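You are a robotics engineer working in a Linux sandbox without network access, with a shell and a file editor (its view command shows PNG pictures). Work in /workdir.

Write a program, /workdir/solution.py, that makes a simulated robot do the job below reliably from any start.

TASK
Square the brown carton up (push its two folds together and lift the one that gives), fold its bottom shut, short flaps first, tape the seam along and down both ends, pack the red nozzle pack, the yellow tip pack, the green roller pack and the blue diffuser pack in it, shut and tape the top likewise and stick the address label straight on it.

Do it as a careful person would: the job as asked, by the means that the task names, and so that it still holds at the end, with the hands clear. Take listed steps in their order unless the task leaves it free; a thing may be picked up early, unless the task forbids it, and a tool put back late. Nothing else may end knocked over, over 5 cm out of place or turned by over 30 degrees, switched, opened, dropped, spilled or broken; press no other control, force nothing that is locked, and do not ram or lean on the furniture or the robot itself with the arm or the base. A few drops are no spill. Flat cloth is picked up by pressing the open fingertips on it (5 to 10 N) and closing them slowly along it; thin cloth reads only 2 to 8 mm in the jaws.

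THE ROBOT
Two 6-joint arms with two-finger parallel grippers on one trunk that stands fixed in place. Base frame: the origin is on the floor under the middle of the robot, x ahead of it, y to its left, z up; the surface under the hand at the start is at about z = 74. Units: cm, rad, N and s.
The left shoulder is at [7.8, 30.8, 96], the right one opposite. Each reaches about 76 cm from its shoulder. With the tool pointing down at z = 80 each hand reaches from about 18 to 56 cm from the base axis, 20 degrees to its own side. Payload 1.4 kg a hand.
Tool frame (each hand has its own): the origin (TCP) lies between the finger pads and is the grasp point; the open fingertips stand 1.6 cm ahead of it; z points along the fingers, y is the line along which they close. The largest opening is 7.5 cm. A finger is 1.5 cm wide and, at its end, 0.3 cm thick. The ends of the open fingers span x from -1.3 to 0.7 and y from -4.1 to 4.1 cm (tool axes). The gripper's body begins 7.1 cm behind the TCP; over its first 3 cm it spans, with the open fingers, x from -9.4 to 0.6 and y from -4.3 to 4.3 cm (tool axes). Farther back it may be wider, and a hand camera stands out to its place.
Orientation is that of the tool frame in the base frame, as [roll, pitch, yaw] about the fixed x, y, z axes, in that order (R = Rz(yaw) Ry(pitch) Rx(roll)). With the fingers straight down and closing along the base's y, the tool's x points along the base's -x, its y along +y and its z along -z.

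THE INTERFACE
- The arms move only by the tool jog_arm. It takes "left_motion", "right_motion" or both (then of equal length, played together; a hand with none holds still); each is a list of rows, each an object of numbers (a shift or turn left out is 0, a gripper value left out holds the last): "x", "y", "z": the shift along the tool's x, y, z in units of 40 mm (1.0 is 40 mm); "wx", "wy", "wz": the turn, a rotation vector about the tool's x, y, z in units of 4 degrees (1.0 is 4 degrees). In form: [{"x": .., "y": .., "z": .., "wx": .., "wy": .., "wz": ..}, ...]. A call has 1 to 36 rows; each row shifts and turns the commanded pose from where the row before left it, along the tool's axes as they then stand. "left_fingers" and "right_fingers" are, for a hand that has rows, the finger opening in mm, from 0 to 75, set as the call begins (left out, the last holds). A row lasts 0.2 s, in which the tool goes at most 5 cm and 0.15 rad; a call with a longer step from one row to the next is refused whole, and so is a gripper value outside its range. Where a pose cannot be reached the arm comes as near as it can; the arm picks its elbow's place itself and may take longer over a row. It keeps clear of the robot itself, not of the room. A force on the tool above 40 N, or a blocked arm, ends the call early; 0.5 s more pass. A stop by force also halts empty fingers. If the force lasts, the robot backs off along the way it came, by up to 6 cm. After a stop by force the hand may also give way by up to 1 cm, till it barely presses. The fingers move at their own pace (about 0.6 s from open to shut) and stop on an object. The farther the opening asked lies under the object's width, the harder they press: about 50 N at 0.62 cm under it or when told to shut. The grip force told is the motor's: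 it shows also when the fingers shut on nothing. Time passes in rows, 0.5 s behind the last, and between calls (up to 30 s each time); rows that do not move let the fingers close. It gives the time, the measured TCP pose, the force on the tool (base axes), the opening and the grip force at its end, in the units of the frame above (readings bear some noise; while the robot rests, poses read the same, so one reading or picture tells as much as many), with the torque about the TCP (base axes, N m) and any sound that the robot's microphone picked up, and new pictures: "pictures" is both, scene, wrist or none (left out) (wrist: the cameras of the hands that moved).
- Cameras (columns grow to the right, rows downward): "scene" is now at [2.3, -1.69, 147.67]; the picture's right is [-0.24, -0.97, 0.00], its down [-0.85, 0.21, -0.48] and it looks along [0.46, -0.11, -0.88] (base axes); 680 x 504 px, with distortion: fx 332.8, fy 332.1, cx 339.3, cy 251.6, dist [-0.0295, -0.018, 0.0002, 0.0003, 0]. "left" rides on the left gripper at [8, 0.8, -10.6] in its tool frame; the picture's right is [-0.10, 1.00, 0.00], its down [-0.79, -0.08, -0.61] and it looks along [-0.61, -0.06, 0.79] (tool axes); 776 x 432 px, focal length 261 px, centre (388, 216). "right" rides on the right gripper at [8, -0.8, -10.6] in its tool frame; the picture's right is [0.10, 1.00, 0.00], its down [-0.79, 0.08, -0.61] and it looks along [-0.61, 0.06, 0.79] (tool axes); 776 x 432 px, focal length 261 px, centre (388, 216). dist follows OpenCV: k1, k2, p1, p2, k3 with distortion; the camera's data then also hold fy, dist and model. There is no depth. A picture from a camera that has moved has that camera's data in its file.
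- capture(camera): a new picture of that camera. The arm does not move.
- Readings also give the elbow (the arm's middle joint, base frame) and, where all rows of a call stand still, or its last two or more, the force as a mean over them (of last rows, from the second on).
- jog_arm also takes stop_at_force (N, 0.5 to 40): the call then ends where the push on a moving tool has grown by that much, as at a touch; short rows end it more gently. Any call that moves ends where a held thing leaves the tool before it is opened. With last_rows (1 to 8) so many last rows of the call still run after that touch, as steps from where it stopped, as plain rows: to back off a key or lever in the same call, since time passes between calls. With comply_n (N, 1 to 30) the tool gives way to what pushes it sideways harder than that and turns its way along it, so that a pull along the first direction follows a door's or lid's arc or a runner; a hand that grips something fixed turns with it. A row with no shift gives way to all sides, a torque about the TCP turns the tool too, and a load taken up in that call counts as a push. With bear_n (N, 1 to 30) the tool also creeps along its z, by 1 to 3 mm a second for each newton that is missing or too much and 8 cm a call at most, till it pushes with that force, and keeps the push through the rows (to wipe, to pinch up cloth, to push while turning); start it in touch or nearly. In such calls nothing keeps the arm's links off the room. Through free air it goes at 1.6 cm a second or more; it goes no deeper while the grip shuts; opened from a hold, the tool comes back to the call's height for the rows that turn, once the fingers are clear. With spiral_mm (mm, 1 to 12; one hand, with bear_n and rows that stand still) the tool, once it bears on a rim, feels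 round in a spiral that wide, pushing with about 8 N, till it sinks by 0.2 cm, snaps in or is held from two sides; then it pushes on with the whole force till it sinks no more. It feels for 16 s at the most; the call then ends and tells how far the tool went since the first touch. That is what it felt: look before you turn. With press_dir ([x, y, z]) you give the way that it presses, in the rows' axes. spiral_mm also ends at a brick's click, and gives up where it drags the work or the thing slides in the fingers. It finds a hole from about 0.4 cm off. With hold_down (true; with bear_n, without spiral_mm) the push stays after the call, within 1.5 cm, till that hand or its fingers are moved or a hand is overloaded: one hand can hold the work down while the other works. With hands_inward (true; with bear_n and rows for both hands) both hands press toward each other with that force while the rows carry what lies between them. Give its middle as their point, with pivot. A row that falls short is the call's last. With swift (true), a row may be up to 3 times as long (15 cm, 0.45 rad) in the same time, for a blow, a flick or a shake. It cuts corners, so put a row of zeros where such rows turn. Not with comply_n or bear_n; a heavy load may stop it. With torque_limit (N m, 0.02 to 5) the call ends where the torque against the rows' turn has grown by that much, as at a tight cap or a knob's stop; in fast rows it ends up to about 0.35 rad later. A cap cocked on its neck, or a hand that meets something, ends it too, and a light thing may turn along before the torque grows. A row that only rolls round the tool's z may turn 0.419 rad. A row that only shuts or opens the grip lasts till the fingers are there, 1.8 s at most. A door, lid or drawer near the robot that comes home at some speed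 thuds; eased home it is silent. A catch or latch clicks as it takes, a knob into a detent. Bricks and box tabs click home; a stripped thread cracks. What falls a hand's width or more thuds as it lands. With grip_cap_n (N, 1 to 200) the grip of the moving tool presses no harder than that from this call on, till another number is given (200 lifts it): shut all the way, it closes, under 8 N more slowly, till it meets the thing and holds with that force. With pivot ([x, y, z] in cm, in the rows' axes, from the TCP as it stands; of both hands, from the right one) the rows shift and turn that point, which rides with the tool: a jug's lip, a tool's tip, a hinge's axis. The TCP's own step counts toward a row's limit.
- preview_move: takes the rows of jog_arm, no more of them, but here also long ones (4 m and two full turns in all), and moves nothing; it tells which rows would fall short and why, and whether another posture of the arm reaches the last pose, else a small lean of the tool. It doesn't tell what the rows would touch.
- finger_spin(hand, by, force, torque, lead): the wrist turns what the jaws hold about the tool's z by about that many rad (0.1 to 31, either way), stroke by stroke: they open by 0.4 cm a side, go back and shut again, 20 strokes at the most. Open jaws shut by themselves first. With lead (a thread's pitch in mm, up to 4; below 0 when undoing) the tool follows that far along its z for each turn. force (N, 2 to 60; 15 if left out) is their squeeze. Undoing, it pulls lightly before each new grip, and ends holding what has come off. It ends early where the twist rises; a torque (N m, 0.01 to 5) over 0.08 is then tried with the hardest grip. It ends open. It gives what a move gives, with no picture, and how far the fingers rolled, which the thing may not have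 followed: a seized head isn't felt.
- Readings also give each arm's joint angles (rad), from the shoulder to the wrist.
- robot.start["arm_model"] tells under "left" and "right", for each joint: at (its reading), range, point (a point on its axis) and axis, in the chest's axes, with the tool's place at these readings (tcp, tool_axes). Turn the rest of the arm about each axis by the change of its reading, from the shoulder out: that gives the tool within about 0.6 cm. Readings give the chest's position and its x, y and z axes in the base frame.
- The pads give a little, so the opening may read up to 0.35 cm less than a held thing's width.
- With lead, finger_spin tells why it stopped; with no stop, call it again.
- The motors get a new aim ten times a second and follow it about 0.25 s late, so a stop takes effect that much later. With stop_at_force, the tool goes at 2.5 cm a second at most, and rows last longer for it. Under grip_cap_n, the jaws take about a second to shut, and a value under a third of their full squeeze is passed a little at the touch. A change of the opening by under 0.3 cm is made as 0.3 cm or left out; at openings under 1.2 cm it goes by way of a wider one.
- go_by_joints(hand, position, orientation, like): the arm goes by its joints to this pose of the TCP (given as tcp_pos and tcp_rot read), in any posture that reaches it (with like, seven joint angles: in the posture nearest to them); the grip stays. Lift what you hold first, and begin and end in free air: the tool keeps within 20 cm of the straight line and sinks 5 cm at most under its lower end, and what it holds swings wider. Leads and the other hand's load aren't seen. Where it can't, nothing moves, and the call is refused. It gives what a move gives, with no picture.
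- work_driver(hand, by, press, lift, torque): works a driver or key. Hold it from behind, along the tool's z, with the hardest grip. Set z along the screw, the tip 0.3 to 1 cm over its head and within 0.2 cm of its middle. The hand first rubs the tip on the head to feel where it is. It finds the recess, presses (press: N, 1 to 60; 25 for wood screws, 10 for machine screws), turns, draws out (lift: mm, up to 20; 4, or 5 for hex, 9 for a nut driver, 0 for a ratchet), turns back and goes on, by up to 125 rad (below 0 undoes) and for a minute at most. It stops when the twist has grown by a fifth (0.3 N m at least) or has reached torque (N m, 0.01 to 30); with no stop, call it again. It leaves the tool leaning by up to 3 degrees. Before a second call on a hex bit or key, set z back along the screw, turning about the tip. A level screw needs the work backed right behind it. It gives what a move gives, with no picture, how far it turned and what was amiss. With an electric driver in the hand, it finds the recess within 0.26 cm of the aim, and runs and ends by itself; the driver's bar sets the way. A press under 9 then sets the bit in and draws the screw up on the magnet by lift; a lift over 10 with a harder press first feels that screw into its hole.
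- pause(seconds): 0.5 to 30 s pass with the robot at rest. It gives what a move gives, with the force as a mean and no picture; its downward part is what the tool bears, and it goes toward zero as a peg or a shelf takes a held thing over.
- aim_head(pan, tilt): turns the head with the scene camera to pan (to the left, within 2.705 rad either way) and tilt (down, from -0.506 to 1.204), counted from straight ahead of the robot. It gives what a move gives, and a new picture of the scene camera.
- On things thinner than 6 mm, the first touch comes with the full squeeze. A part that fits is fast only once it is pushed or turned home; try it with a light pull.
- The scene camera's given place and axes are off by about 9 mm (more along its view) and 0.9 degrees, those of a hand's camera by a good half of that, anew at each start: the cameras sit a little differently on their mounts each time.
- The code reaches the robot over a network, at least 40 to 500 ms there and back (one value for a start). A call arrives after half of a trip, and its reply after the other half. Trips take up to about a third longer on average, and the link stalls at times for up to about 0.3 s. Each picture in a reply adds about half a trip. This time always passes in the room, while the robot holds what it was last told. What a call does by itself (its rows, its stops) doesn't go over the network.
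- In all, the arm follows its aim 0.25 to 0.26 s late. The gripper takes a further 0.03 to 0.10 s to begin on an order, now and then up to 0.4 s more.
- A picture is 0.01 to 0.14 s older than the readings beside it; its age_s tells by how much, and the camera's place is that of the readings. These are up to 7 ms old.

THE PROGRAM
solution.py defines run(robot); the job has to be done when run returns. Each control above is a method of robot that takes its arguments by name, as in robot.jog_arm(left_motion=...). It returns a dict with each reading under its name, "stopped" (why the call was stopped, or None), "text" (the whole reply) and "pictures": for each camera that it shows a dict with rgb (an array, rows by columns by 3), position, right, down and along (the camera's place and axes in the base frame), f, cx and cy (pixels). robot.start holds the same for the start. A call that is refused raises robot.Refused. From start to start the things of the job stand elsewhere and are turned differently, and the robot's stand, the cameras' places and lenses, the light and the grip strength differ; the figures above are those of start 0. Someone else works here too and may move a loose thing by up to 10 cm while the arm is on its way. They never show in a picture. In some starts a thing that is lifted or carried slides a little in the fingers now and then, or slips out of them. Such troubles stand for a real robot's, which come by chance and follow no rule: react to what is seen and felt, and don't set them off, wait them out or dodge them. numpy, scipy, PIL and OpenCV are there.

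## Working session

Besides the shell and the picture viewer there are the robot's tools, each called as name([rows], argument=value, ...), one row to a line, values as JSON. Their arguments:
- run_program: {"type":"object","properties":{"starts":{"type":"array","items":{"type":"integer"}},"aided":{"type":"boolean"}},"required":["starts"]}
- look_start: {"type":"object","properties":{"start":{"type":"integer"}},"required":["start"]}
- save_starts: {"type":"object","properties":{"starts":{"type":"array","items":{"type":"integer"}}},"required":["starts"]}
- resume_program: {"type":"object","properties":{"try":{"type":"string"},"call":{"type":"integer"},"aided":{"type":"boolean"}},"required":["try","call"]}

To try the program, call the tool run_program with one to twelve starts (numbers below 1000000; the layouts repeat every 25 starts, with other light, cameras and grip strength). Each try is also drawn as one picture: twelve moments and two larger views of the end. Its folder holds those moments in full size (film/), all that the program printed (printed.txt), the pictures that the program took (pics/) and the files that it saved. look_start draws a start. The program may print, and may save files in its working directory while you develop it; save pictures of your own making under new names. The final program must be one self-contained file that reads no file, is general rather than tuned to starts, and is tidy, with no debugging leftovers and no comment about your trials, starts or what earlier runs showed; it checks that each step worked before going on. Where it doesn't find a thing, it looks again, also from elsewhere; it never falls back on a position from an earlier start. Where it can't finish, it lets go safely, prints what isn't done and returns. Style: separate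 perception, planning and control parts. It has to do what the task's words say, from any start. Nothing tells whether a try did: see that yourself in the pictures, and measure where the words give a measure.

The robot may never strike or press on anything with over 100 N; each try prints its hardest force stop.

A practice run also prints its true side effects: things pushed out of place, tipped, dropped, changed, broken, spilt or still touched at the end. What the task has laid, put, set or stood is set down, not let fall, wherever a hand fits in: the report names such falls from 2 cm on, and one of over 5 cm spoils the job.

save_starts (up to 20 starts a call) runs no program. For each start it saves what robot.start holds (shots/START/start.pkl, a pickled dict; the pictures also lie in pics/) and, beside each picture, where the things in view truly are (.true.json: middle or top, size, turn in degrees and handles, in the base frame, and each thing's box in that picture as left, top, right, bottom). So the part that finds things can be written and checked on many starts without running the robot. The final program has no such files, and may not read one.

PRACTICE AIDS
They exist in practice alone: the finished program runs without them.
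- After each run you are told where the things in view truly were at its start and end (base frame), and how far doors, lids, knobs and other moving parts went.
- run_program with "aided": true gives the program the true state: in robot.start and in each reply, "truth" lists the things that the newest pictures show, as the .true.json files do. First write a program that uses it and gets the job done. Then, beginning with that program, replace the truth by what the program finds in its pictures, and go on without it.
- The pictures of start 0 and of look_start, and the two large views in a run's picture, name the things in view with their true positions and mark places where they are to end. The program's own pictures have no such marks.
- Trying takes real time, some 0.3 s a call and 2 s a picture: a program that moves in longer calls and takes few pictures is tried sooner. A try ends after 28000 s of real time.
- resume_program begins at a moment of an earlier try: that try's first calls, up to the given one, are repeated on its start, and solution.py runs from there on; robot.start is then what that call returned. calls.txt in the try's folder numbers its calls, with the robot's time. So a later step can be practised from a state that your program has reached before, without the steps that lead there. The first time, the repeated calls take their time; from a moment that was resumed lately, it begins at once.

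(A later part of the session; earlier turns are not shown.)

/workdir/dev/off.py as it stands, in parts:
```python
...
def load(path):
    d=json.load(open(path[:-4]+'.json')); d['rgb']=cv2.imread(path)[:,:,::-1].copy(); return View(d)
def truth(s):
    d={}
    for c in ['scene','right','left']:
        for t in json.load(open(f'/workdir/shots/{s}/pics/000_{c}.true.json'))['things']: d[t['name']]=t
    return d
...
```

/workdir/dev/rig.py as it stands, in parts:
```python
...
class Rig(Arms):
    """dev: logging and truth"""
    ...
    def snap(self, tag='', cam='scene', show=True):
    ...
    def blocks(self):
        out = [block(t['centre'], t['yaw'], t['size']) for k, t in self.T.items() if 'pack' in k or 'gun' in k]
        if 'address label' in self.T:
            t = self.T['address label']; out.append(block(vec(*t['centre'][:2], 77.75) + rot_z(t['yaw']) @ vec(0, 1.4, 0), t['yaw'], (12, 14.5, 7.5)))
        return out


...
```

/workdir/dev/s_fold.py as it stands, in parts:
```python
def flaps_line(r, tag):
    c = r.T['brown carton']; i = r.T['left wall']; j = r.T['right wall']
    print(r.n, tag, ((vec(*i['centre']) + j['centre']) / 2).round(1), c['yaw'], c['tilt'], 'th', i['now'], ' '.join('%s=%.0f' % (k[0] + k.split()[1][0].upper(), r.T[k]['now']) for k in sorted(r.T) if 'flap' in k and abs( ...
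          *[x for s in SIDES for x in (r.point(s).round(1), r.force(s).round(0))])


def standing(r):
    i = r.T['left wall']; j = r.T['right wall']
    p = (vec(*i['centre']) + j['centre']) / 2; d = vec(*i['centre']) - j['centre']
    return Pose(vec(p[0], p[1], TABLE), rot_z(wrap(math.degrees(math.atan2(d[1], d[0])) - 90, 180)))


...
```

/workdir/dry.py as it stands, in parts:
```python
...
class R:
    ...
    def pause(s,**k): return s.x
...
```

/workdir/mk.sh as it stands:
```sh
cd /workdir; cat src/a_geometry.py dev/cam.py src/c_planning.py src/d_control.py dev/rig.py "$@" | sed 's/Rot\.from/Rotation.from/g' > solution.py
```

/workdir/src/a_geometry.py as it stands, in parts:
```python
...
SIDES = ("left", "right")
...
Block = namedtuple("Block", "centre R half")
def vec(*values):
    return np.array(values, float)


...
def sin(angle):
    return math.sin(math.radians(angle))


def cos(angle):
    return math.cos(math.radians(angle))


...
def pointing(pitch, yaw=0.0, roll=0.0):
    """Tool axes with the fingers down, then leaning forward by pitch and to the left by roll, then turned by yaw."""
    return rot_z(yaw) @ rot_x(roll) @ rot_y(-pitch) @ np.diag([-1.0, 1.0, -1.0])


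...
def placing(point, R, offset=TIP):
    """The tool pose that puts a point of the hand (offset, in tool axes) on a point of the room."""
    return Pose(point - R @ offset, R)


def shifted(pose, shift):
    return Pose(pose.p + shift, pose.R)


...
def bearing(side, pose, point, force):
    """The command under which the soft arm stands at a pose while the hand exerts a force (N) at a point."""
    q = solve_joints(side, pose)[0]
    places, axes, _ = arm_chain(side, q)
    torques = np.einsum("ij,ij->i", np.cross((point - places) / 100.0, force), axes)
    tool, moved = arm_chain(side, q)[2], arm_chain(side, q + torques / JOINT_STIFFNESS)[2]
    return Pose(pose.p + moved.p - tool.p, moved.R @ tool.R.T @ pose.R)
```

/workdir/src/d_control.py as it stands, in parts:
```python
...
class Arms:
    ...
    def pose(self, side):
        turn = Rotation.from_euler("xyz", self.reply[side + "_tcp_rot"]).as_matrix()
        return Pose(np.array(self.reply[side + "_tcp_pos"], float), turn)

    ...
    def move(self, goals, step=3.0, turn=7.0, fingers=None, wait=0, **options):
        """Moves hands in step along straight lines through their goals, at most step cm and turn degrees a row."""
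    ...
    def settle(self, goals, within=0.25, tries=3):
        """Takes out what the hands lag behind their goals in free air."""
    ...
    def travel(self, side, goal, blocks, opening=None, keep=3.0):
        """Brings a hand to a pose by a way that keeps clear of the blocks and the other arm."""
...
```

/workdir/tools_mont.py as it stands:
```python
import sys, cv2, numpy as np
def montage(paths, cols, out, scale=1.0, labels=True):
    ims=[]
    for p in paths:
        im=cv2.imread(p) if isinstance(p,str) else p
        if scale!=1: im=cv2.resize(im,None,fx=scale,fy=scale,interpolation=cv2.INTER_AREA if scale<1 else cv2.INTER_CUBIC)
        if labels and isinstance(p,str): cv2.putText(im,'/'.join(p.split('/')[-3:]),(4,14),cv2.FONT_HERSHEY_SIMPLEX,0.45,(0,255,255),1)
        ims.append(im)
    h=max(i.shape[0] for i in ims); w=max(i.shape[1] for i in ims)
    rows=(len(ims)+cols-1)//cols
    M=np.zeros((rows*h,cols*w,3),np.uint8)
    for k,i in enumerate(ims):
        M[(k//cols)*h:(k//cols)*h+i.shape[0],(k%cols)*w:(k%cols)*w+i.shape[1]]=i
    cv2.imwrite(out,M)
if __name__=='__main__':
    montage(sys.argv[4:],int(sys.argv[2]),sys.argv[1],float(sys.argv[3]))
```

resume_program(try="042_start5", call=112, aided=true)

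```text
start 5: the program ran to its end; ended at 295 s after 43 calls; force stops 0; side effects: none; picture: runs/046_start5/film.png
truly, at the start (base frame, cm): brown carton middle [43.0, -13.4, 74.2], turned -96.0 degrees; red nozzle pack middle [39.0, 21.1, 75.5], turned -96.0 degrees; brown carton inside top [38.5, -13.0, 81.8], turned -96.0 degrees; yellow tip pack middle [34.0, 10.4, 75.4], turned -117.0 degrees; green roller pack middle [51.1, 8.7, 75.6], turned 92.0 degrees; blue diffuser pack middle [47.7, 25.8, 75.5], turned -115.0 degrees; address label middle [67.2, 13.6, 81.5], turned -99.0 degrees; brown carton left bottom flap middle [34.9, -9.1, 74.8], turned to 0.0 degrees (shut 90.0, open 0.0); brown carton front bottom flap middle [34.1, -12.5, 74.2], turned to 0.0 degrees (shut 90.0, open 0.0); brown carton left wall middle [43.3, -9.9, 74.8], turned to 2.0 degrees (shut 90.0, open 0.0); brown carton back bottom flap middle [32.7, -27.5, 75.1], turned to 0.0 degrees (shut 90.0, open 0.0); brown carton back wall middle [41.5, -28.3, 75.1], turned to 178.0 degrees (shut 90.0, open 0.0); brown carton left top flap middle [51.8, -10.7, 74.8], turned to 0.0 degrees (shut 90.0, open 0.0); brown carton front top flap middle [51.8, -14.3, 74.2], turned to 0.0 degrees (shut 90.0, open 0.0); brown carton back top flap middle [50.4, -29.2, 75.1], turned to 0.0 degrees (shut 90.0, open 0.0); red tape gun middle [56.8, -42.5, 76.9], turned 15.0 degrees
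truly, at the end (base frame, cm): brown carton middle [36.4, -1.6, 86.6], turned -89.0 degrees; red nozzle pack middle [46.7, 44.9, 75.5], turned 2.0 degrees; brown carton inside top [44.1, -1.4, 91.1], turned -89.0 degrees; yellow tip pack middle [56.4, 34.1, 75.4], turned -1.0 degrees; green roller pack middle [36.5, 44.6, 75.6], turned -177.0 degrees; blue diffuser pack middle [55.5, 44.7, 75.5], turned -175.0 degrees; address label middle [67.2, 13.6, 81.5], turned -99.0 degrees; brown carton left bottom flap middle [43.8, 5.7, 91.4], turned to 88.6 degrees (shut 90.0, open 0.0); brown carton right bottom flap middle [44.4, -9.1, 91.3], turned to 89.7 degrees (shut 90.0, open 0.0); brown carton left wall middle [43.8, 9.5, 86.6], turned to 87.4 degrees (shut 90.0, open 0.0); brown carton right wall middle [44.3, -12.9, 86.6], turned to 87.4 degrees (shut 90.0, open 0.0); brown carton front bottom flap middle [36.5, -1.6, 95.5], turned to 1.4 degrees (shut 90.0, open 0.0); brown carton back bottom flap middle [51.7, -1.9, 95.5], turned to 0.7 degrees (shut 90.0, open 0.0); brown carton right top flap middle [44.3, -12.9, 78.2], turned to -0.0 degrees (shut 90.0, open 0.0); brown carton back wall middle [51.8, -1.9, 86.6], turned to 92.6 degrees (shut 90.0, open 0.0); brown carton front top flap middle [36.5, -1.6, 77.8], turned to 1.5 degrees (shut 90.0, open 0.0)
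truly, parts that move: brown carton left bottom flap turns from 90 (shut) to 0 (open) degrees: 0 at the start, 0 to 88.7 on the way, 88.6 at the end; brown carton front bottom flap turns from 90 (shut) to 0 (open) degrees: 0 at the start, 0 to 8.8 on the way, 1.4 at the end; brown carton left wall turns from 90 (shut) to 0 (open) degrees: 2 at the start, 2 to 88.8 on the way, 87.4 at the end; brown carton back bottom flap turns from 90 (shut) to 0 (open) degrees: 0 at the start, -0.2 to 10.7 on the way, 0.7 at the end; brown carton back wall turns from 90 (shut) to 0 (open) degrees: 178 at the start, 91.2 to 178 on the way, 92.6 at the end; brown carton left top flap turns from 90 (shut) to 0 (open) degrees: 0 at the start, 0 to 0 on the way, 0 at the end; brown carton front top flap turns from 90 (shut) to 0 (open) degrees: 0 at the start, -1 to 3.8 on the way, 1.5 at the end; brown carton back top flap turns from 90 (shut) to 0 (open) degrees: 0 at the start, -2.1 to 0.6 on the way, -0.8 at the end
  #2  ([34.6, -2.1, 86.6], -88.0, 90) lB=89 th=89 rB=90
5 l a0 [42.2 -1.9 86.6] -88.0 90 th 88.8 lB=89 rB=90 [32.5 -2.1 96.6] [-2.  2. -2.] [ 42.6 -17.1  96.3] [ 2.  1. -0.]
7 l a15 [45.2 -1.8 86.6] -87.0 90 th 87.4 lB=89 rB=90 [35.  -1.8 95.6] [-3.  3. -1.] [ 42.6 -17.1  96.3] [ 1. -1.  0.]
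9 l a30 [47.2 -1.7 86.6] -88.0 90 th 87.4 lB=89 rB=90 [36.8 -1.6 95. ] [-6.  5. -3.] [ 42.6 -17.1  96.3] [1. 0. 0.]
11 l a45 [48.9 -1.7 86.6] -89.0 90 th 87.4 lB=89 rB=90 [37.9 -1.5 94.2] [-2.  1. -0.] [ 42.6 -17.1  96.3] [1. 0. 0.]
13 l a60 [49.3 -1.7 86.6] -89.0 90 th 87.4 fB=4 lB=89 rB=90 [38.7 -1.7 94.1] [-4.  2.  4.] [ 42.6 -17.1  96.3] [ 1.  0. -0.]
15 l a75 [49.4 -1.7 86.6] -89.0 90 th 87.4 fB=7 lB=89 rB=90 [39.1 -1.8 94. ] [-4.  4.  5.] [ 42.6 -17.1  96.3] [0. 0. 0.]
17 l a90 [49.4 -1.7 86.6] -89.0 90 th 87.4 fB=9 lB=89 rB=90 [39.4 -1.9 93.8] [-4.  2. 11.] [ 42.6 -17.1  96.3] [ 0.  0. -0.]
20 rest [50.  -1.6 86.6] -89.0 90 th 87.4 lB=89 rB=90 [30.5 -2.1 97.7] [ 3. -4.  2.] [ 42.6 -17.1  96.3] [0. 0. 0.]
!! unreachable #25 right 0 1 -0.0 [0.49 1.08 0.24 1.03 1.6  0.02]
27 r a0 [48.6 -1.8 86.6] -90.0 90 th 87.4 lB=89 rB=90 [41.7 12.9 96.2] [-1.  0. -0.] [59.9 -1.6 96.7] [9. 5. 3.]
29 r a15 [46.6 -1.8 86.6] -89.0 90 th 87.4 bB=5 lB=89 rB=90 [41.7 12.9 96.2] [-0.  0. -1.] [57.4 -1.6 96.5] [6. 2. 6.]
31 r a30 [45.2 -1.8 86.6] -89.0 90 th 87.4 bB=6 lB=89 rB=90 [41.7 12.9 96.2] [-1. -0. -0.] [56.  -1.5 96.5] [7. 3. 7.]
33 r a45 [44.6 -1.8 86.6] -89.0 90 th 87.6 bB=9 fT=4 lB=89 rB=90 [41.7 12.9 96.2] [-1. -0. -0.] [55.1 -1.3 96.5] [4. 2. 8.]
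35 r a60 [44.6 -1.8 86.6] -89.0 90 th 87.6 bB=11 fT=4 lB=89 rB=90 [41.7 12.9 96.2] [-1.  0.  1.] [54.9 -1.3 96.6] [ 7. -0.  9.]
37 r a75 [44.6 -1.8 86.6] -89.0 90 th 87.6 bB=10 fT=4 lB=89 rB=90 [41.7 12.9 96.2] [-0.  1.  0.] [55.2 -1.2 96.7] [ 4.  0. 11.]
39 r a90 [44.8 -1.8 86.6] -89.0 90 th 87.6 bB=6 fT=3 lB=89 rB=90 [41.7 12.9 96.2] [-0. -0. -0.] [55.9 -1.2 96.9] [ 4. -1. 13.]
42 rest [44.  -1.7 86.6] -89.0 90 th 87.4 lB=89 rB=90 [41.7 12.8 96.2] [ 0. -0.  1.] [61.3 -1.5 96.1] [ 3.  2. -0.]
```

```bash
cd /workdir; cat >> dev/s_fold.py <<'EOF'


def fold_braced(r, top, F=5.0):
    box = standing(r); W = lambda x, y, z: box.p + box.R @ vec(x, y, z)
    D = lambda x, y, z: box.R @ vec(x, y, z)
    solid = r.blocks() + [Block(W(0, 0, (top + 7.5) / 2), box.R, vec(7.85, 11.35, (top + 7.5) / 2))]
    def edge(way, a, slope, y, depth=2.5):
        lead = max(a, slope)
        inward, up = 7.5 * sin(a) - depth * sin(lead), 7.5 * cos(a) - depth * cos(lead)
        return W(way * (-7.7 + inward - 0.4 * cos(a)), y, top + up + 0.3 * sin(a))
    Rl = box.R @ pointing(40, -35)
    wall = W(-8.2, -1.0, top - 1.5)
    brace = lambda f: bearing('left', placing(wall, Rl), wall, D(f, 0, 0))
    def far(a, f):
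        p = edge(-1, a, 35, np.interp(a, (30, 90), (0.5, -3.0)))
        d = max(a, 35)
        return bearing('right', placing(p, box.R @ pointing(45, np.interp(a, (30, 90), (45, 80)))), p, D(-cos(d), 0, -sin(d)) * f)
    start = {'left': shifted(brace(0), D(-2, 0, 0)), 'right': shifted(far(0, 0), D(1.8, 0, 1))}
    for s in SIDES: r.travel(s, start[s], solid, 0.0)
    r.settle(start)
    for a, f in ((0, 1), (15, F), (30, F), (45, F), (60, F), (75, F), (90, 12)):
        r.move({'left': brace(f * cos(max(a, 35))), 'right': far(a, f)}, step=0.8); r.snap(show=False); flaps_line(r, 'far a%d' % a)
    box = standing(r)
    def near(a, f):
        p = edge(1, a, 0, np.interp(a, (30, 90), (0.0, 3.0)), np.interp(a, (30, 90), (1.7, 2.5)))
        d = a + 10 * cos(a)
        return bearing('left', placing(p, box.R @ pointing(45, np.interp(a, (30, 90), (-50, -80)))), p, D(cos(d), 0, -sin(d)) * f)
    r.move({'left': [start['left'], shifted(near(0, 0), D(-2, 0, 0))]}, step=1.5)
    r.settle({'left': r.aim['left']})
    for a, f in ((0, 1), (15, F), (30, F + 1), (45, F + 1), (60, F), (75, F), (90, 10)):
        r.move({'left': near(a, f)}, step=0.8); r.snap(show=False); flaps_line(r, 'near a%d' % a)
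    r.pause(10)
    r.move({'left': [near(a, 0) for a in (80, 60, 40, 20)], 'right': [far(a, 0) for a in (80, 60, 40, 20)]}, step=1.2); r.snap(show=False); flaps_line(r, 'rest')
EOF
cat > dev/e17.py <<'EOF'
def run(robot):
    r = Rig(robot)
    r.pause(0.5); r.snap()
    fold_braced(r, 17.6)
EOF
./mk.sh dev/s_fold.py dev/e17.py; ./dry.py 5 45 1 2>&1 | grep -E '!!|rror|Trouble' | cut -c1-200
```

```text
(no output)
```

resume_program(try="042_start5", call=112, aided=true)

```text
start 5: the program ran to its end; ended at 289 s after 37 calls; force stops 0; side effects: pk carton back bottom is still touched; picture: runs/047_start5/film.png
truly, at the start (base frame, cm): brown carton middle [43.0, -13.4, 74.2], turned -96.0 degrees; red nozzle pack middle [39.0, 21.1, 75.5], turned -96.0 degrees; brown carton inside top [38.5, -13.0, 81.8], turned -96.0 degrees; yellow tip pack middle [34.0, 10.4, 75.4], turned -117.0 degrees; green roller pack middle [51.1, 8.7, 75.6], turned 92.0 degrees; blue diffuser pack middle [47.7, 25.8, 75.5], turned -115.0 degrees; address label middle [67.2, 13.6, 81.5], turned -99.0 degrees; brown carton left bottom flap middle [34.9, -9.1, 74.8], turned to 0.0 degrees (shut 90.0, open 0.0); brown carton front bottom flap middle [34.1, -12.5, 74.2], turned to 0.0 degrees (shut 90.0, open 0.0); brown carton left wall middle [43.3, -9.9, 74.8], turned to 2.0 degrees (shut 90.0, open 0.0); brown carton back bottom flap middle [32.7, -27.5, 75.1], turned to 0.0 degrees (shut 90.0, open 0.0); brown carton back wall middle [41.5, -28.3, 75.1], turned to 178.0 degrees (shut 90.0, open 0.0); brown carton left top flap middle [51.8, -10.7, 74.8], turned to 0.0 degrees (shut 90.0, open 0.0); brown carton front top flap middle [51.8, -14.3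, 74.2], turned to 0.0 degrees (shut 90.0, open 0.0); brown carton back top flap middle [50.4, -29.2, 75.1], turned to 0.0 degrees (shut 90.0, open 0.0); red tape gun middle [56.8, -42.5, 76.9], turned 15.0 degrees
truly, at the end (base frame, cm): brown carton middle [35.7, 0.2, 86.6], turned -102.0 degrees; brown carton inside top [43.2, -1.4, 91.1], turned -102.0 degrees; green roller pack middle [36.5, 44.6, 75.6], turned -177.0 degrees; address label middle [67.2, 13.6, 81.5], turned -99.0 degrees; brown carton front bottom flap middle [36.6, 0.0, 95.4], turned to 15.1 degrees (shut 90.0, open 0.0); brown carton back bottom flap middle [49.2, -2.0, 95.2], turned to 25.2 degrees (shut 90.0, open 0.0); brown carton right bottom flap middle [41.6, -8.2, 91.3], turned to 89.6 degrees (shut 90.0, open 0.0); brown carton back wall middle [50.8, -2.3, 86.6], turned to 87.6 degrees (shut 90.0, open 0.0); brown carton left bottom flap middle [44.9, 6.1, 91.4], turned to 88.5 degrees (shut 90.0, open 0.0); brown carton right wall middle [41.0, -12.0, 86.6], turned to 92.4 degrees (shut 90.0, open 0.0); brown carton left wall middle [45.6, 9.9, 86.6], turned to 92.4 degrees (shut 90.0, open 0.0); brown carton front top flap middle [35.6, 0.2, 77.8], turned to -0.4 degrees (shut 90.0, open 0.0); brown carton back top flap middle [50.8, -2.3, 77.8], turned to 1.1 degrees (shut 90.0, open 0.0); brown carton left top flap middle [45.6, 9.9, 78.2], turned to -0.0 degrees (shut 90.0, open 0.0); label feeder middle [69.8, 13.2, 77.7], turned -99.0 degrees; red tape gun middle [56.8, -42.5, 76.9], turned 15.0 degrees
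truly, parts that move: brown carton left bottom flap turns from 90 (shut) to 0 (open) degrees: 0 at the start, 0 to 88.7 on the way, 88.5 at the end; brown carton front bottom flap turns from 90 (shut) to 0 (open) degrees: 0 at the start, 0 to 30.7 on the way, 15.1 at the end; brown carton left wall turns from 90 (shut) to 0 (open) degrees: 2 at the start, 2 to 92.4 on the way, 92.4 at the end; brown carton back bottom flap turns from 90 (shut) to 0 (open) degrees: 0 at the start, -0.2 to 42.2 on the way, 25.2 at the end; brown carton back wall turns from 90 (shut) to 0 (open) degrees: 178 at the start, 87.6 to 178 on the way, 87.6 at the end; brown carton left top flap turns from 90 (shut) to 0 (open) degrees: 0 at the start, 0 to 0 on the way, -0 at the end; brown carton front top flap turns from 90 (shut) to 0 (open) degrees: 0 at the start, -0.4 to 5.9 on the way, -0.4 at the end; brown carton back top flap turns from 90 (shut) to 0 (open) degrees: 0 at the start, -4.6 to 1.1 on the way, 1.1 at the end
  #2  ([34.6, -2.1, 86.6], -88.0, 90) lB=89 th=89 rB=90
7 far a0 [43.  -2.1 86.6] -87.0 90 th 88.1 bB=6 fB=7 lB=89 rB=90 [33.7 -3.4 90.2] [-1. -2.  3.] [52.6 -1.  97.6] [4. 2. 1.]
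9 far a15 [42.8 -2.1 86.6] -88.0 90 th 87.8 bB=26 fB=11 lB=89 rB=90 [34.7 -3.2 90.6] [-4. -0.  0.] [49.7 -1.2 96.7] [-0. -2.  1.]
11 far a30 [42.8 -2.2 86.6] -88.0 90 th 87.5 bB=42 fB=11 lB=89 rB=90 [34.7 -3.2 90.6] [-3. -1. -0.] [47.9 -1.4 95.6] [7. 2. 3.]
13 far a45 [42.6 -2.4 86.6] -89.0 90 th 87.4 bB=42 fB=12 lB=89 rB=90 [34.6 -3.4 90.6] [-3. -1. -0.] [47.3 -1.8 95.6] [6. 4. 4.]
15 far a60 [42.5 -2.5 86.6] -89.0 90 th 87.4 bB=42 fB=12 lB=89 rB=90 [34.5 -3.4 90.6] [-4. -0.  1.] [47.2 -2.2 95.5] [0. 2. 3.]
17 far a75 [42.4 -2.6 86.6] -90.0 90 th 87.4 bB=41 fB=11 lB=89 rB=90 [34.2 -3.6 90.6] [-3. -1.  1.] [47.5 -3.2 95. ] [4. 3. 6.]
19 far a90 [42.2 -2.6 86.6] -90.0 90 th 87.4 bB=42 fB=10 fT=3 lB=89 rB=90 [33.7 -3.6 90.7] [-0. -2.  2.] [48.8 -4.8 92.8] [ 4.  2. 10.]
22 near a0 [41.8 -2.7 86.6] -90.0 90 th 87.4 bB=41 bT=-5 fT=6 lB=89 rB=90 [34.2 -2.4 97.6] [-3.  2. -0.] [48.4 -4.9 92.7] [ 5.  2. 10.]
24 near a15 [41.8 -2.7 86.6] -90.0 90 th 87.4 bB=41 bT=-4 fB=12 fT=5 lB=89 rB=90 [35.5 -2.3 97.3] [-7.  4.  0.] [48.6 -4.9 92.6] [5. 3. 9.]
26 near a30 [42.2 -2.7 86.6] -90.0 90 th 87.4 bB=42 fB=20 fT=3 lB=89 rB=90 [36.4 -2.4 96.7] [-8.  5.  3.] [48.8 -4.9 92.6] [4. 2. 9.]
28 near a45 [42.2 -2.7 86.6] -90.0 90 th 87.4 bB=42 fB=28 fT=3 lB=89 rB=90 [36.9 -2.3 96. ] [-8.  1.  4.] [48.8 -4.9 92.6] [6. 2. 9.]
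30 near a60 [42.2 -2.7 86.6] -90.0 90 th 87.4 bB=42 fB=31 fT=3 lB=89 rB=90 [37.  -2.3 95.5] [-7. -1.  9.] [48.8 -4.9 92.6] [6. 2. 9.]
32 near a75 [42.3 -2.7 86.6] -90.0 90 th 87.4 bB=42 fB=24 lB=89 rB=90 [35.8 -1.7 93.5] [-8.  0.  5.] [49.1 -4.9 92.6] [ 4.  2. 10.]
34 near a90 [42.3 -2.7 86.6] -90.0 90 th 87.4 bB=42 fB=30 lB=89 rB=90 [35.6 -1.4 93.1] [-7. -4. 14.] [49.  -4.9 92.6] [ 4.  4. 10.]
37 rest [43.3 -1.  86.6] -102.0 90 th 92.4 bB=25 fB=15 lB=88 rB=90 [36.1 -2.3 96.9] [ 0.  1. -1.] [49.6 -2.4 97.1] [-3. -2. -1.]
```

```bash
cd /workdir; ls runs/047_start5/pics | head -30; cat sc.py | head -30; ./sc.py 47 scene 3 2 200,80,480,330 1,3,5,7,11,14
```

```text
151_scene.json
151_scene.png
157_scene.json
157_scene.png
159_scene.json
159_scene.png
161_scene.json
161_scene.png
163_scene.json
163_scene.png
165_scene.json
165_scene.png
167_scene.json
167_scene.png
169_scene.json
169_scene.png
172_scene.json
172_scene.png
174_scene.json
174_scene.png
176_scene.json
176_scene.png
178_scene.json
178_scene.png
180_scene.json
180_scene.png
182_scene.json
182_scene.png
184_scene.json
184_scene.png
#!/usr/bin/env python3
# usage: sc.py run cam cols scale x0,y0,x1,y1 [indices...]
import sys,glob,cv2
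from tools_mont import montage
d=glob.glob('/workdir/runs/%03d_*'%int(sys.argv[1]))[0]
fs=sorted(glob.glob(d+'/pics/*_%s.png'%sys.argv[2])) if sys.argv[2]!='film' else sorted(glob.glob(d+'/film/*.png'))
if len(sys.argv)>6: fs=[fs[int(i)] for i in sys.argv[6:]]
ims=[]
for f in fs:
    im=cv2.imread(f)
    if sys.argv[2] in('left','right'): im=cv2.rotate(im,cv2.ROTATE_180)
    if sys.argv[5]!='-':
        x0,y0,x1,y1=map(int,sys.argv[5].split(',')); im=im[y0:y1,x0:x1]
    k=float(sys.argv[4]); im=cv2.resize(im,None,fx=k,fy=k,interpolation=cv2.INTER_CUBIC if k>1 else cv2.INTER_AREA)
    cv2.putText(im,f.split('/')[-1][:-4],(4,14),cv2.FONT_HERSHEY_SIMPLEX,0.45,(0,255,255),1); ims.append(im)
montage(ims,int(sys.argv[3]),'/workdir/v/m.png')Traceback (most recent call last):
  File "/workdir/./sc.py", line 7, in <module>
    if len(sys.argv)>6: fs=[fs[int(i)] for i in sys.argv[6:]]
                               ~~~^^^
ValueError: invalid literal for int() with base 10: '1,3,5,7,11,14'
```

View /workdir/v/m.png

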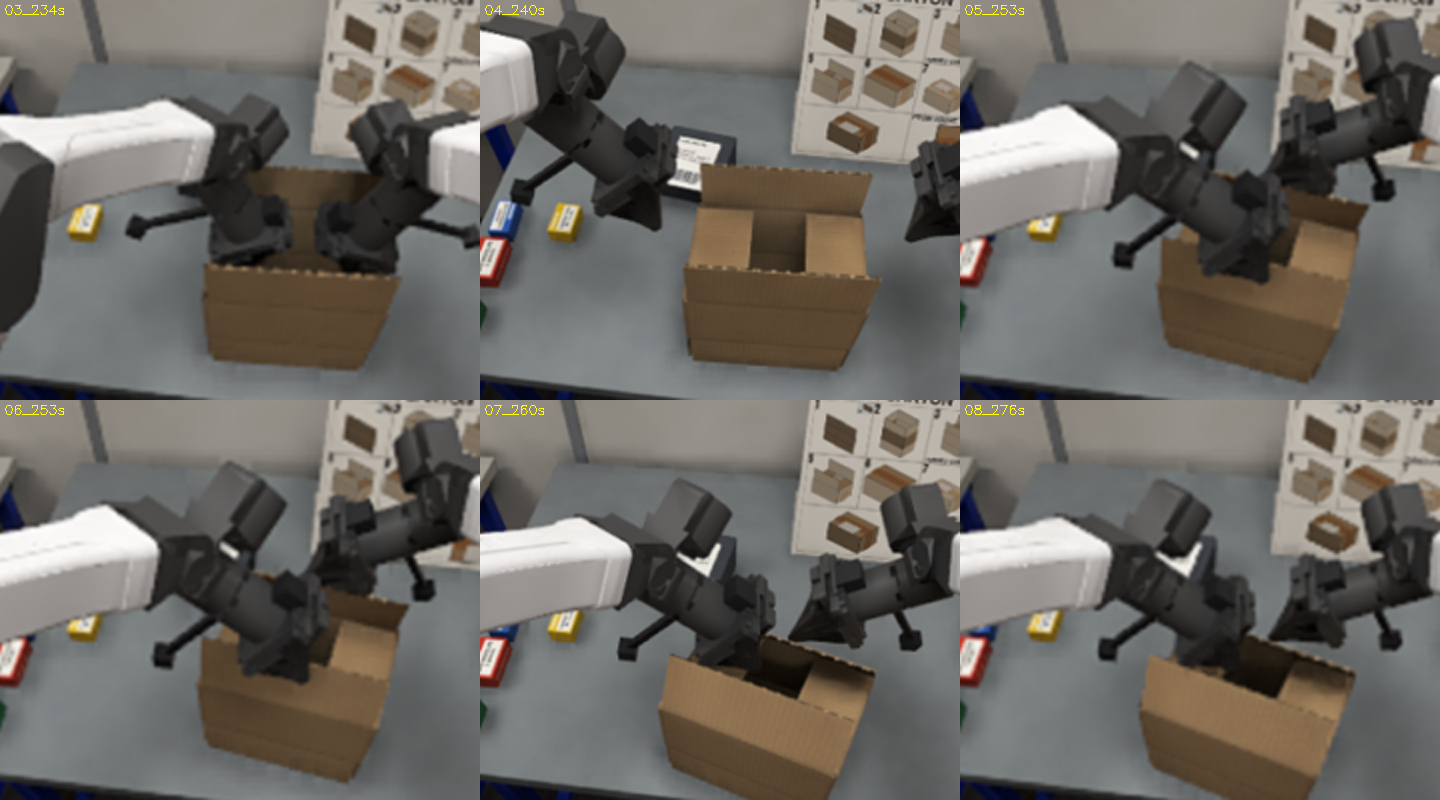

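```bash
cd /workdir; ./sc.py 47 scene 3 2 200,110,480,330 1 3 5 7 11 14
```

```text
(no output)
```

View /workdir/v/m.png

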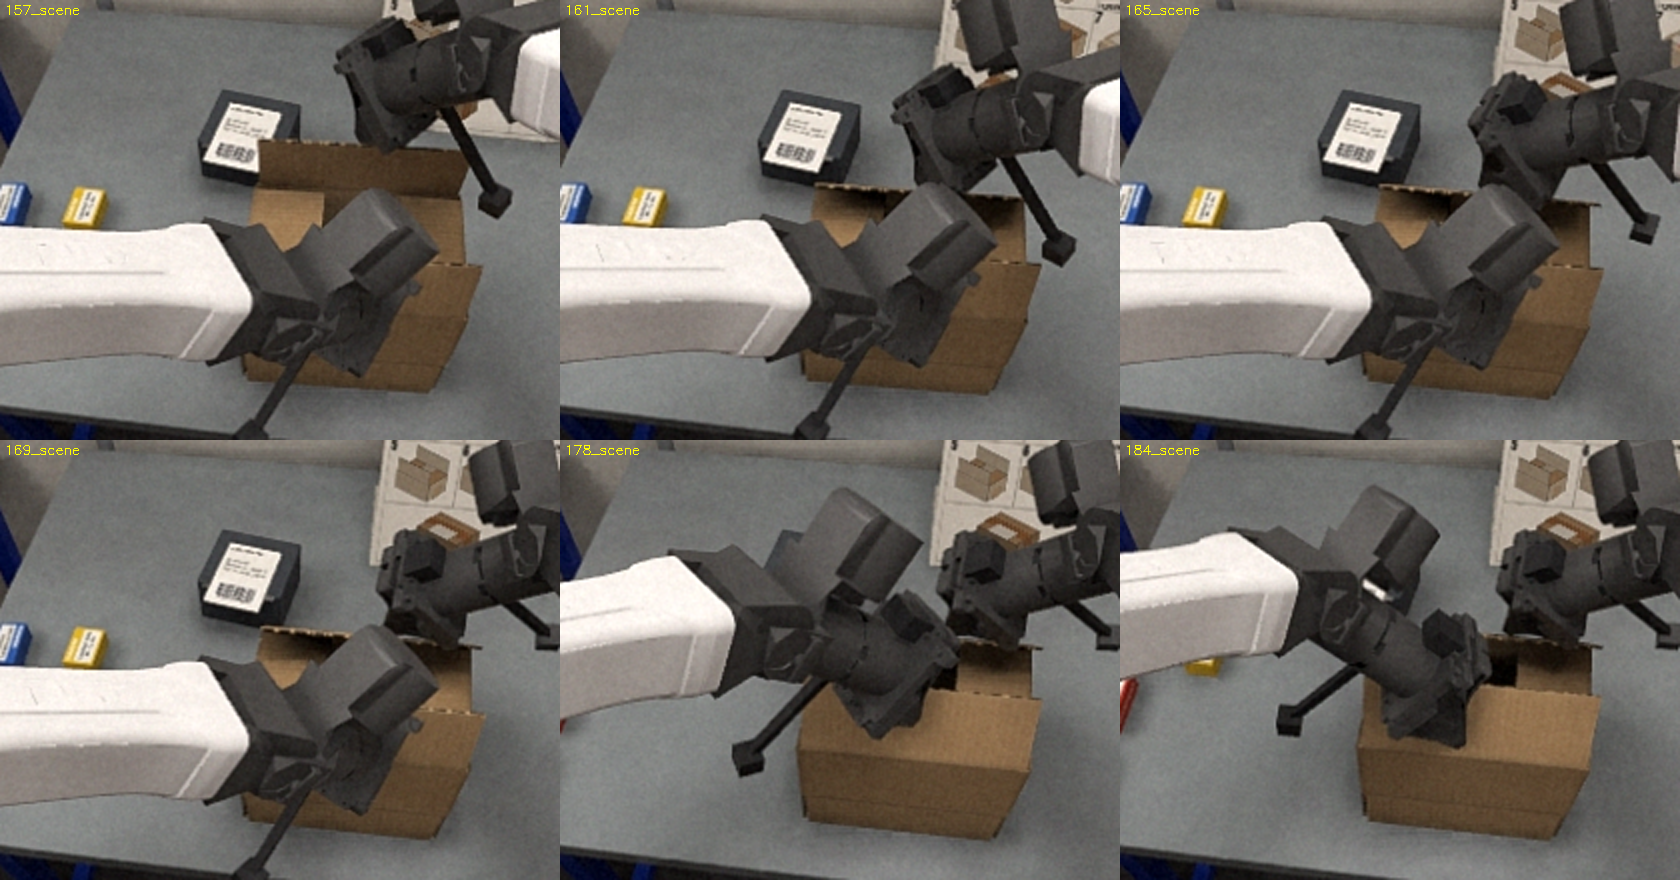

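```bash
cd /workdir; for n in 041 042 043 044; do echo == $n; cut -c1-150 runs/${n}_start5/printed.txt | tail -16; done; python3 - <<'EOF'
import pickle
T=pickle.load(open('/workdir/runs/047_start5/truth.pkl','rb'))
for n,t in T:
    if n in (13,):
        for x in t:
            if 'carton' in x['name']: print({k:v for k,v in x.items() if k not in('box',)})
EOF
```

```text
== 041
left lean 0.1 40 90
right lean 0.1 40 90
8 in [42.6 -1.7 86.6] -88.0 90 th 87.6 lB=113 rB=112 [43.   3.2 89.9] [-1. -0.  3.] [43.4 -7.6 89.9] [0. 1. 4.]
11 rest 1 [42.3 -1.7 86.6] -88.0 90 th 87.4 lB=62 rB=61 [41.9  6.9 96. ] [ 0. -0. -1.] [ 42.5 -11.6  96.1] [3. 2. 0.]
13 in [42.4 -1.7 86.6] -88.0 90 th 87.5 lB=114 rB=112 [42.6  3.1 89.6] [ 0. -2.  3.] [43.1 -7.6 89.7] [1. 1. 4.]
16 rest 10 [42.3 -1.7 86.6] -88.0 90 th 87.4 lB=69 rB=67 [41.9  6.9 96.1] [-0.  0. -2.] [ 42.5 -11.4  96. ] [-1. -0. -2.]
left lean 0.1 40 90
right lean 0.085 55 90
21 half [42.2 -2.1 86.6] -97.0 90 th 90.0 bB=7 fB=7 lB=69 rB=68 [35.4  0.8 96.7] [-6.  4.  3.] [49.9 -4.5 96.8] [10. -2.  3.]
23 in [43.2 -2.3 86.6] -97.0 90 th 90.0 bB=7 bT=8 fB=7 fT=-7 lB=69 rB=68 [36.3  0.4 96.4] [-11.   5.  17.] [51.3 -4.6 97. ] [ 8. -4. 10.]
25 press [43.8 -2.4 86.5] -97.0 90 th 89.9 bB=7 bT=12 fB=7 fT=-12 lB=69 rB=68 [36.7  0.1 95.9] [-9.  5. 20.] [51.9 -4.7 96.9] [ 7. -2. 10.]
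28 rest 1 [42.3 -1.9 86.6] -102.0 90 th 91.5 lB=69 rB=67 [34.7  1.1 96.2] [1. 1. 1.] [49.8 -4.3 96.8] [-3. -2. -1.]
30 half [42.3 -2.2 86.6] -103.0 90 th 90.0 bB=7 fB=7 lB=69 rB=68 [35.7  0.4 96.6] [-7.  3.  1.] [49.4 -4.3 96.5] [ 6. -0.  2.]
32 in [43.3 -2.4 86.6] -103.0 90 th 89.9 bB=7 bT=8 fB=7 fT=-7 lB=69 rB=68 [36.6 -0.1 96.3] [-8.  6. 17.] [50.8 -4.5 96.8] [ 9. -4.  9.]
34 press [43.8 -2.6 86.5] -103.0 90 th 89.9 bB=7 bT=11 fB=7 fT=-10 lB=69 rB=68 [37.  -0.4 95.7] [-10.   6.  16.] [51.3 -4.5 96.8] [ 8. -5. 11.]
37 rest 20 [42.6 -1.9 86.6] -106.0 90 th 90.0 bB=3 fB=3 lB=69 rB=67 [35.1  0.9 96.1] [ 1. -0.  1.] [49.7 -4.5 96.7] [-8. -2. -2.]
== 042
  #2  ([34.6, -2.6, 86.6], -88.0, 90) lB=1 th=90
8 in [42.2 -1.9 86.6] -88.0 90 th 88.9 lB=150 rB=147 [41.8  5.2 86.5] [-0. -4.  2.] [42.5 -9.5 86.7] [1. 3. 2.]
11 settled [42.2 -1.9 86.6] -88.0 90 th 88.9 lB=148 rB=147 [42.1  4.6 86.4] [ 6. -4.  0.] [42.5 -9.5 86.7] [-1.  1.  2.]
[42.05  4.57 86.56] [42.55 -9.37 86.56]
14 rest 15 [42.2 -1.9 86.6] -88.0 90 th 88.8 lB=89 rB=90 [41.9  6.6 96.3] [ 1.  0. -0.] [ 42.4 -11.3  96.5] [-4. -0. -3.]
left lean 0.1 50 90
right lean 0.09 60 90
hands 5.028667267724485
19 half [42.4 -2.1 86.6] -99.0 90 th 92.4 bB=20 fB=15 lB=89 rB=90 [36.2 -2.2 96.3] [-5.  0.  6.] [48.3 -1.6 96.6] [-0. -0.  2.]
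21 in [43.5 -2.4 86.6] -100.0 90 th 91.9 bB=32 bT=9 fB=20 fT=-7 lB=89 rB=90 [36.9 -1.7 93.9] [-4. -1. 14.] [48.9 -2.6 95.3] [ 4.  4. 12.]
23 press [44.1 -2.6 86.5] -99.0 90 th 91.4 bB=35 bT=12 fB=19 fT=-11 lB=89 rB=90 [37.5 -1.8 93.9] [-5.  1. 16.] [49.2 -2.5 95.1] [ 3.  2. 12.]
26 rest 25 [42.8 -2.2 86.6] -101.0 90 th 92.3 bB=19 fB=8 lB=88 rB=90 [35.4 -2.1 96.6] [ 3. -3.  1.] [49.3 -1.5 96.9] [-6. -2. -1.]
== 043
      [ 0.1 -0.5  0.2] [-0.   0.5  1. ] [ 0.21 -0.69  0.29] [-0.06  0.78  1.55]
7 20 [42.  -2.2 86.9] -99.0 88 th 89.8 bB=14 fB=14 lB=89 rB=90 [35.6 -3.4 97.1] [-9.  1.  0.] [48.6 -0.5 96.8] [ 5. -0. -1.]
      [ 0.4 -0.1  0.1] [-0.   0.1  0.5] [ 0.83 -0.83  0.51] [-0.13  0.96  2.27]
8 30 [42.2 -2.4 86.7] -100.0 89 th 87.4 bB=16 fB=15 lB=89 rB=90 [36.  -3.1 97. ] [-8.  0.  2.] [48.5 -1.1 96.7] [ 8.  1. -1.]
      [ 1.   0.4 -0.1] [-0.9  0.   0.2] [ 2.25 -0.23  0.32] [-1.5   0.92  2.51]
9 45 [42.2 -2.4 86.6] -100.0 90 th 87.4 bB=21 fB=22 lB=89 rB=90 [36.8 -3.1 96.7] [-8. -1.  5.] [48.1 -1.2 96.5] [10.  1.  2.]
      [ 1.5  0.6 -0.7] [-1.8 -0.1 -0.6] [ 4.41  0.82 -0.75] [-4.22  0.64  1.67]
10 60 [41.5 -2.3 86.6] -100.0 90 th 87.4 bB=42 fB=68 fT=6 lB=89 rB=90 [40.9 -1.2 95.1] [-3.  1.  4.] [45.8 -1.3 95.7] [7. 1. 5.]
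      [-1.8 -0.6 -0.5] [-0.3 -0.6 -1.1] [ 1.7  -0.18 -1.47] [-4.67 -0.22  0.05]
11 75 [35.4 -0.8 86.6] -106.0 90 th 88.4 bB=11 fB=31 fT=6 lB=89 rB=90 [41.6 -0.5 93.5] [-0. -1.  8.] [42.7 -3.1 91.7] [ 2. -0.  3.]
      [-2.1 -0.6 -0.2] [2.3 0.4 1.6] [-1.47 -1.28 -1.79] [-1.21  0.45  2.43]
12 90 [36.6 -1.1 86.7] -107.0 91 th 88.3 bB=33 bT=7 fB=30 fT=6 lB=89 rB=90 [39.7 -0.3 92.7] [-1.  2. 10.] [44.3 -3.8 90.6] [ 2. -0.  1.]
      [-0.2 -0.2 -0.8] [0.8 0.5 1.3] [-1.78 -1.61 -2.97] [-0.08  1.18  4.31]
13 90 [36.8 -1.2 86.6] -107.0 90 th 88.3 bB=36 bT=10 fB=28 fT=6 lB=89 rB=90 [39.4 -0.3 92.5] [ 0.  2. 12.] [44.8 -3.3 91.5] [ 0. -1.  1.]
      [ 0.  -0.2 -0.6] [ 0.2 -0.   0.4] [-1.7  -1.95 -3.81] [0.21 1.13 4.93]
17 rest [36.  -1.  86.6] -107.0 90 th 87.8 bB=18 fB=27 lB=88 rB=90 [36.1 -3.5 97. ] [ 2. -1.  0.] [48.6 -0.6 97.5] [-3.  0. -1.]
== 044
left lean 0.1 50 90
right lean 0.09 60 90
hands 4.04574619204198
8 10 [42.  -2.4 86.6] -98.0 90 th 95.8 bB=9 fB=8 [35.1 -4.3 97.2] [-5.  1. -1.] [49.6 -0.2 97.1] [10.  0.  2.]
      [-0.1 -0.4  0.2] [0.  0.  0.4] [-0.07 -0.56  0.36] [0.03 0.02 0.61]
9 15 [42.  -2.6 86.7] -99.0 90 th 95.3 bB=13 fB=10 [35.2 -4.2 97.2] [-5.  0. -1.] [48.9 -0.4 96.9] [11.  0.  1.]
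      [ 0.3 -0.1  0.2] [ 0.2 -0.1  0.4] [ 0.35 -0.67  0.65] [ 0.3  -0.1   1.28]
10 20 [42.1 -2.6 86.7] -98.0 90 th 91.0 bB=15 fB=12 [35.8 -3.8 97.1] [-9.  2. -2.] [48.6 -0.9 96.9] [10. -0.  0.]
      [ 0.3 -0.1  0.1] [-0.   0.   0.3] [ 0.73 -0.84  0.85] [ 0.25 -0.06  1.75]
11 25 [42.2 -2.9 86.6] -98.0 90 th 87.9 bB=17 fB=13 [36.1 -3.6 97.1] [-4. -1.  2.] [48.6 -1.4 96.7] [ 5. -0.  1.]
      [ 0.4  0.1 -0. ] [-0.5  0.2  0.3] [ 1.32 -0.71  0.83] [-0.45  0.23  2.27]
12 30 [42.4 -2.8 86.6] -98.0 90 th 84.4 bB=20 fB=15 [36.5 -3.2 97. ] [-8.  1.  2.] [48.3 -1.7 96.7] [ 8. -1.  0.]
      [ 0.4  0.  -0.1] [-0.7  0.1  0.2] [ 1.98 -0.66  0.63] [-1.49  0.37  2.57]
13 35 [42.5 -2.8 86.6] -96.0 90 th 82.3 bB=22 fB=17 [36.8 -3.1 96.9] [-8.  1.  2.] [48.  -1.8 96.8] [10.  0.  1.]
      [ 0.6 -0.  -0.3] [-0.8  0.2 -0.2] [ 2.89 -0.64  0.17] [-2.75  0.55  2.32]
17 rest [42.7 -2.9 86.6] -98.0 90 th 85.2 bB=9 fB=5 [34.1 -4.6 97.3] [ 4. -1.  2.] [50.6 -0.3 97.4] [-6. -1. -1.]
{'name': 'brown carton', 'centre': [34.9, -2.2, 86.6], 'size': [22.0, 10.1, 0.4], 'yaw': -89.0, 'tilt': 90, 'foot_top_z': [81.6, 91.7]}
{'name': 'brown carton inside', 'top': [42.5, -2.1, 91.1], 'size': [20.8, 13.8], 'yaw': -89.0}
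{'name': 'brown carton back bottom flap', 'centre': [47.7, -2.6, 94.6], 'handles': [[45.8, -6.2, 96.8]], 'moves': 'turns', 'axis': [0.02, -1.0, 0.0], 'pivot': [50.2, -2.6, 91.7], 'now': 41.7, 'shut_open': [90.0, 0.0]}
{'name': 'brown carton front bottom flap', 'centre': [35.7, -2.2, 95.4], 'handles': [[36.3, 1.4, 98.3]], 'moves': 'turns', 'axis': [-0.02, 1.0, 0.0], 'pivot': [34.9, -2.2, 91.7], 'now': 12.4, 'shut_open': [90.0, 0.0]}
{'name': 'brown carton right bottom flap', 'centre': [42.8, -9.8, 91.3], 'handles': [[40.5, -6.7, 91.3]], 'moves': 'turns', 'axis': [-1.0, 0.03, 0.0], 'pivot': [42.7, -13.6, 91.3], 'now': 89.8, 'shut_open': [90.0, 0.0]}
{'name': 'brown carton left bottom flap', 'centre': [42.3, 5.0, 91.4], 'handles': [[44.6, 1.9, 91.5]], 'moves': 'turns', 'axis': [1.0, -0.03, 0.0], 'pivot': [42.4, 8.8, 91.3], 'now': 88.6, 'shut_open': [90.0, 0.0]}
{'name': 'brown carton back wall', 'centre': [50.2, -2.6, 86.6], 'moves': 'turns', 'axis': [0.0, 0.0, 1.0], 'pivot': [50.2, -13.6, 86.6], 'now': 92.6, 'shut_open': [90.0, 0.0]}
{'name': 'brown carton front top flap', 'centre': [34.9, -2.2, 77.8], 'handles': [[35.0, -2.2, 74.8]], 'moves': 'turns', 'axis': [0.02, -1.0, 0.0], 'pivot': [34.9, -2.2, 81.6], 'now': 1.1, 'shut_open': [90.0, 0.0]}
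{'name': 'brown carton right wall', 'centre': [42.7, -13.6, 86.6], 'moves': 'turns', 'axis': [0.0, 0.0, 1.0], 'pivot': [35.2, -13.2, 86.6], 'now': 87.4, 'shut_open': [90.0, 0.0]}
{'name': 'brown carton left wall', 'centre': [42.4, 8.8, 86.6], 'moves': 'turns', 'axis': [0.0, 0.0, 1.0], 'pivot': [49.9, 8.4, 86.6], 'now': 87.4, 'shut_open': [90.0, 0.0]}
```

```bash
cd /workdir; head -3 runs/044_start5/calls.txt; grep -n "" runs/044_start5/calls.txt | sed -n '95,106p' | cut -c1-150
cat >> dev/s_fold.py <<'EOF'


def test_far(r, top, F=5.0):
    box = standing(r); W = lambda x, y, z: box.p + box.R @ vec(x, y, z)
    D = lambda x, y, z: box.R @ vec(x, y, z)
    solid = r.blocks() + [Block(W(0, 0, (top + 7.5) / 2), box.R, vec(7.85, 11.35, (top + 7.5) / 2))]
    def edge(way, a, slope, y, depth=2.0):
        lead = max(a, slope)
        inward, up = 7.5 * sin(a) - depth * sin(lead), 7.5 * cos(a) - depth * cos(lead)
        return W(way * (-7.7 + inward - 0.4 * cos(a)), y, top + up + 0.3 * sin(a))
    Rl = box.R @ pointing(55, -35)
    wall = W(-8.2, -1.0, top - 1.5)
    brace = lambda f: bearing('left', placing(wall, Rl), wall, D(f, 0, 0))
    def far(a, f):
        p = edge(-1, a, 25, 0.5)
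        d = max(a, 25)
        return bearing('right', placing(p, box.R @ pointing(np.interp(a, (0, 60), (40, 15)), np.interp(a, (0, 60), (50, 60)))), p, D(-cos(d), 0, -sin(d)) * f)
    start = {'left': shifted(brace(0), D(-2, 0, 0)), 'right': shifted(far(0, 0), D(1.8, 0, 1))}
    for s in SIDES: r.travel(s, start[s], solid, 0.0)
    r.settle(start)
    for a, f in ((0, 1), (10, F), (20, F), (30, F), (40, F), (50, F), (60, F), (70, F), (80, F), (90, F)):
        r.move({'left': brace(f * cos(max(a, 25))), 'right': far(a, f)}, step=0.8); r.snap(show=False); flaps_line(r, 'far a%d' % a)
        print('     lag', (far(a, 0).p - r.pose('right').p).round(1))
    r.pause(10)
    for a in (80, 70, 60, 50, 30):
        r.move({'left': brace(0), 'right': far(a, 0)}, step=0.8); r.snap(show=False); flaps_line(r, 'back a%d' % a)
EOF
cat > dev/e17.py <<'EOF'
def run(robot):
    r = Rig(robot)
    r.pause(0.5); r.snap()
    test_far(r, 17.6)
EOF
./mk.sh dev/s_fold.py dev/e17.py; ./dry.py 5 44 3 2>&1 | grep -E '!!|rror|Trouble' | cut -c1-200
```

```text
1 2.6 s jog_arm
2 3.6 s jog_arm
3 4.4 s jog_arm
95:95 198.4 s jog_arm
96:96 198.5 s capture
97:97 200.9 s jog_arm
98:98 202.0 s pause
99:99 202.3 s capture
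100:100 203.9 s jog_arm
101:101 209.5 s jog_arm
102:102 216.5 s jog_arm
103:103 217.3 s jog_arm
104:104 218.1 s jog_arm
105:105 220.1 s jog_arm
106:106 221.2 s jog_arm
```

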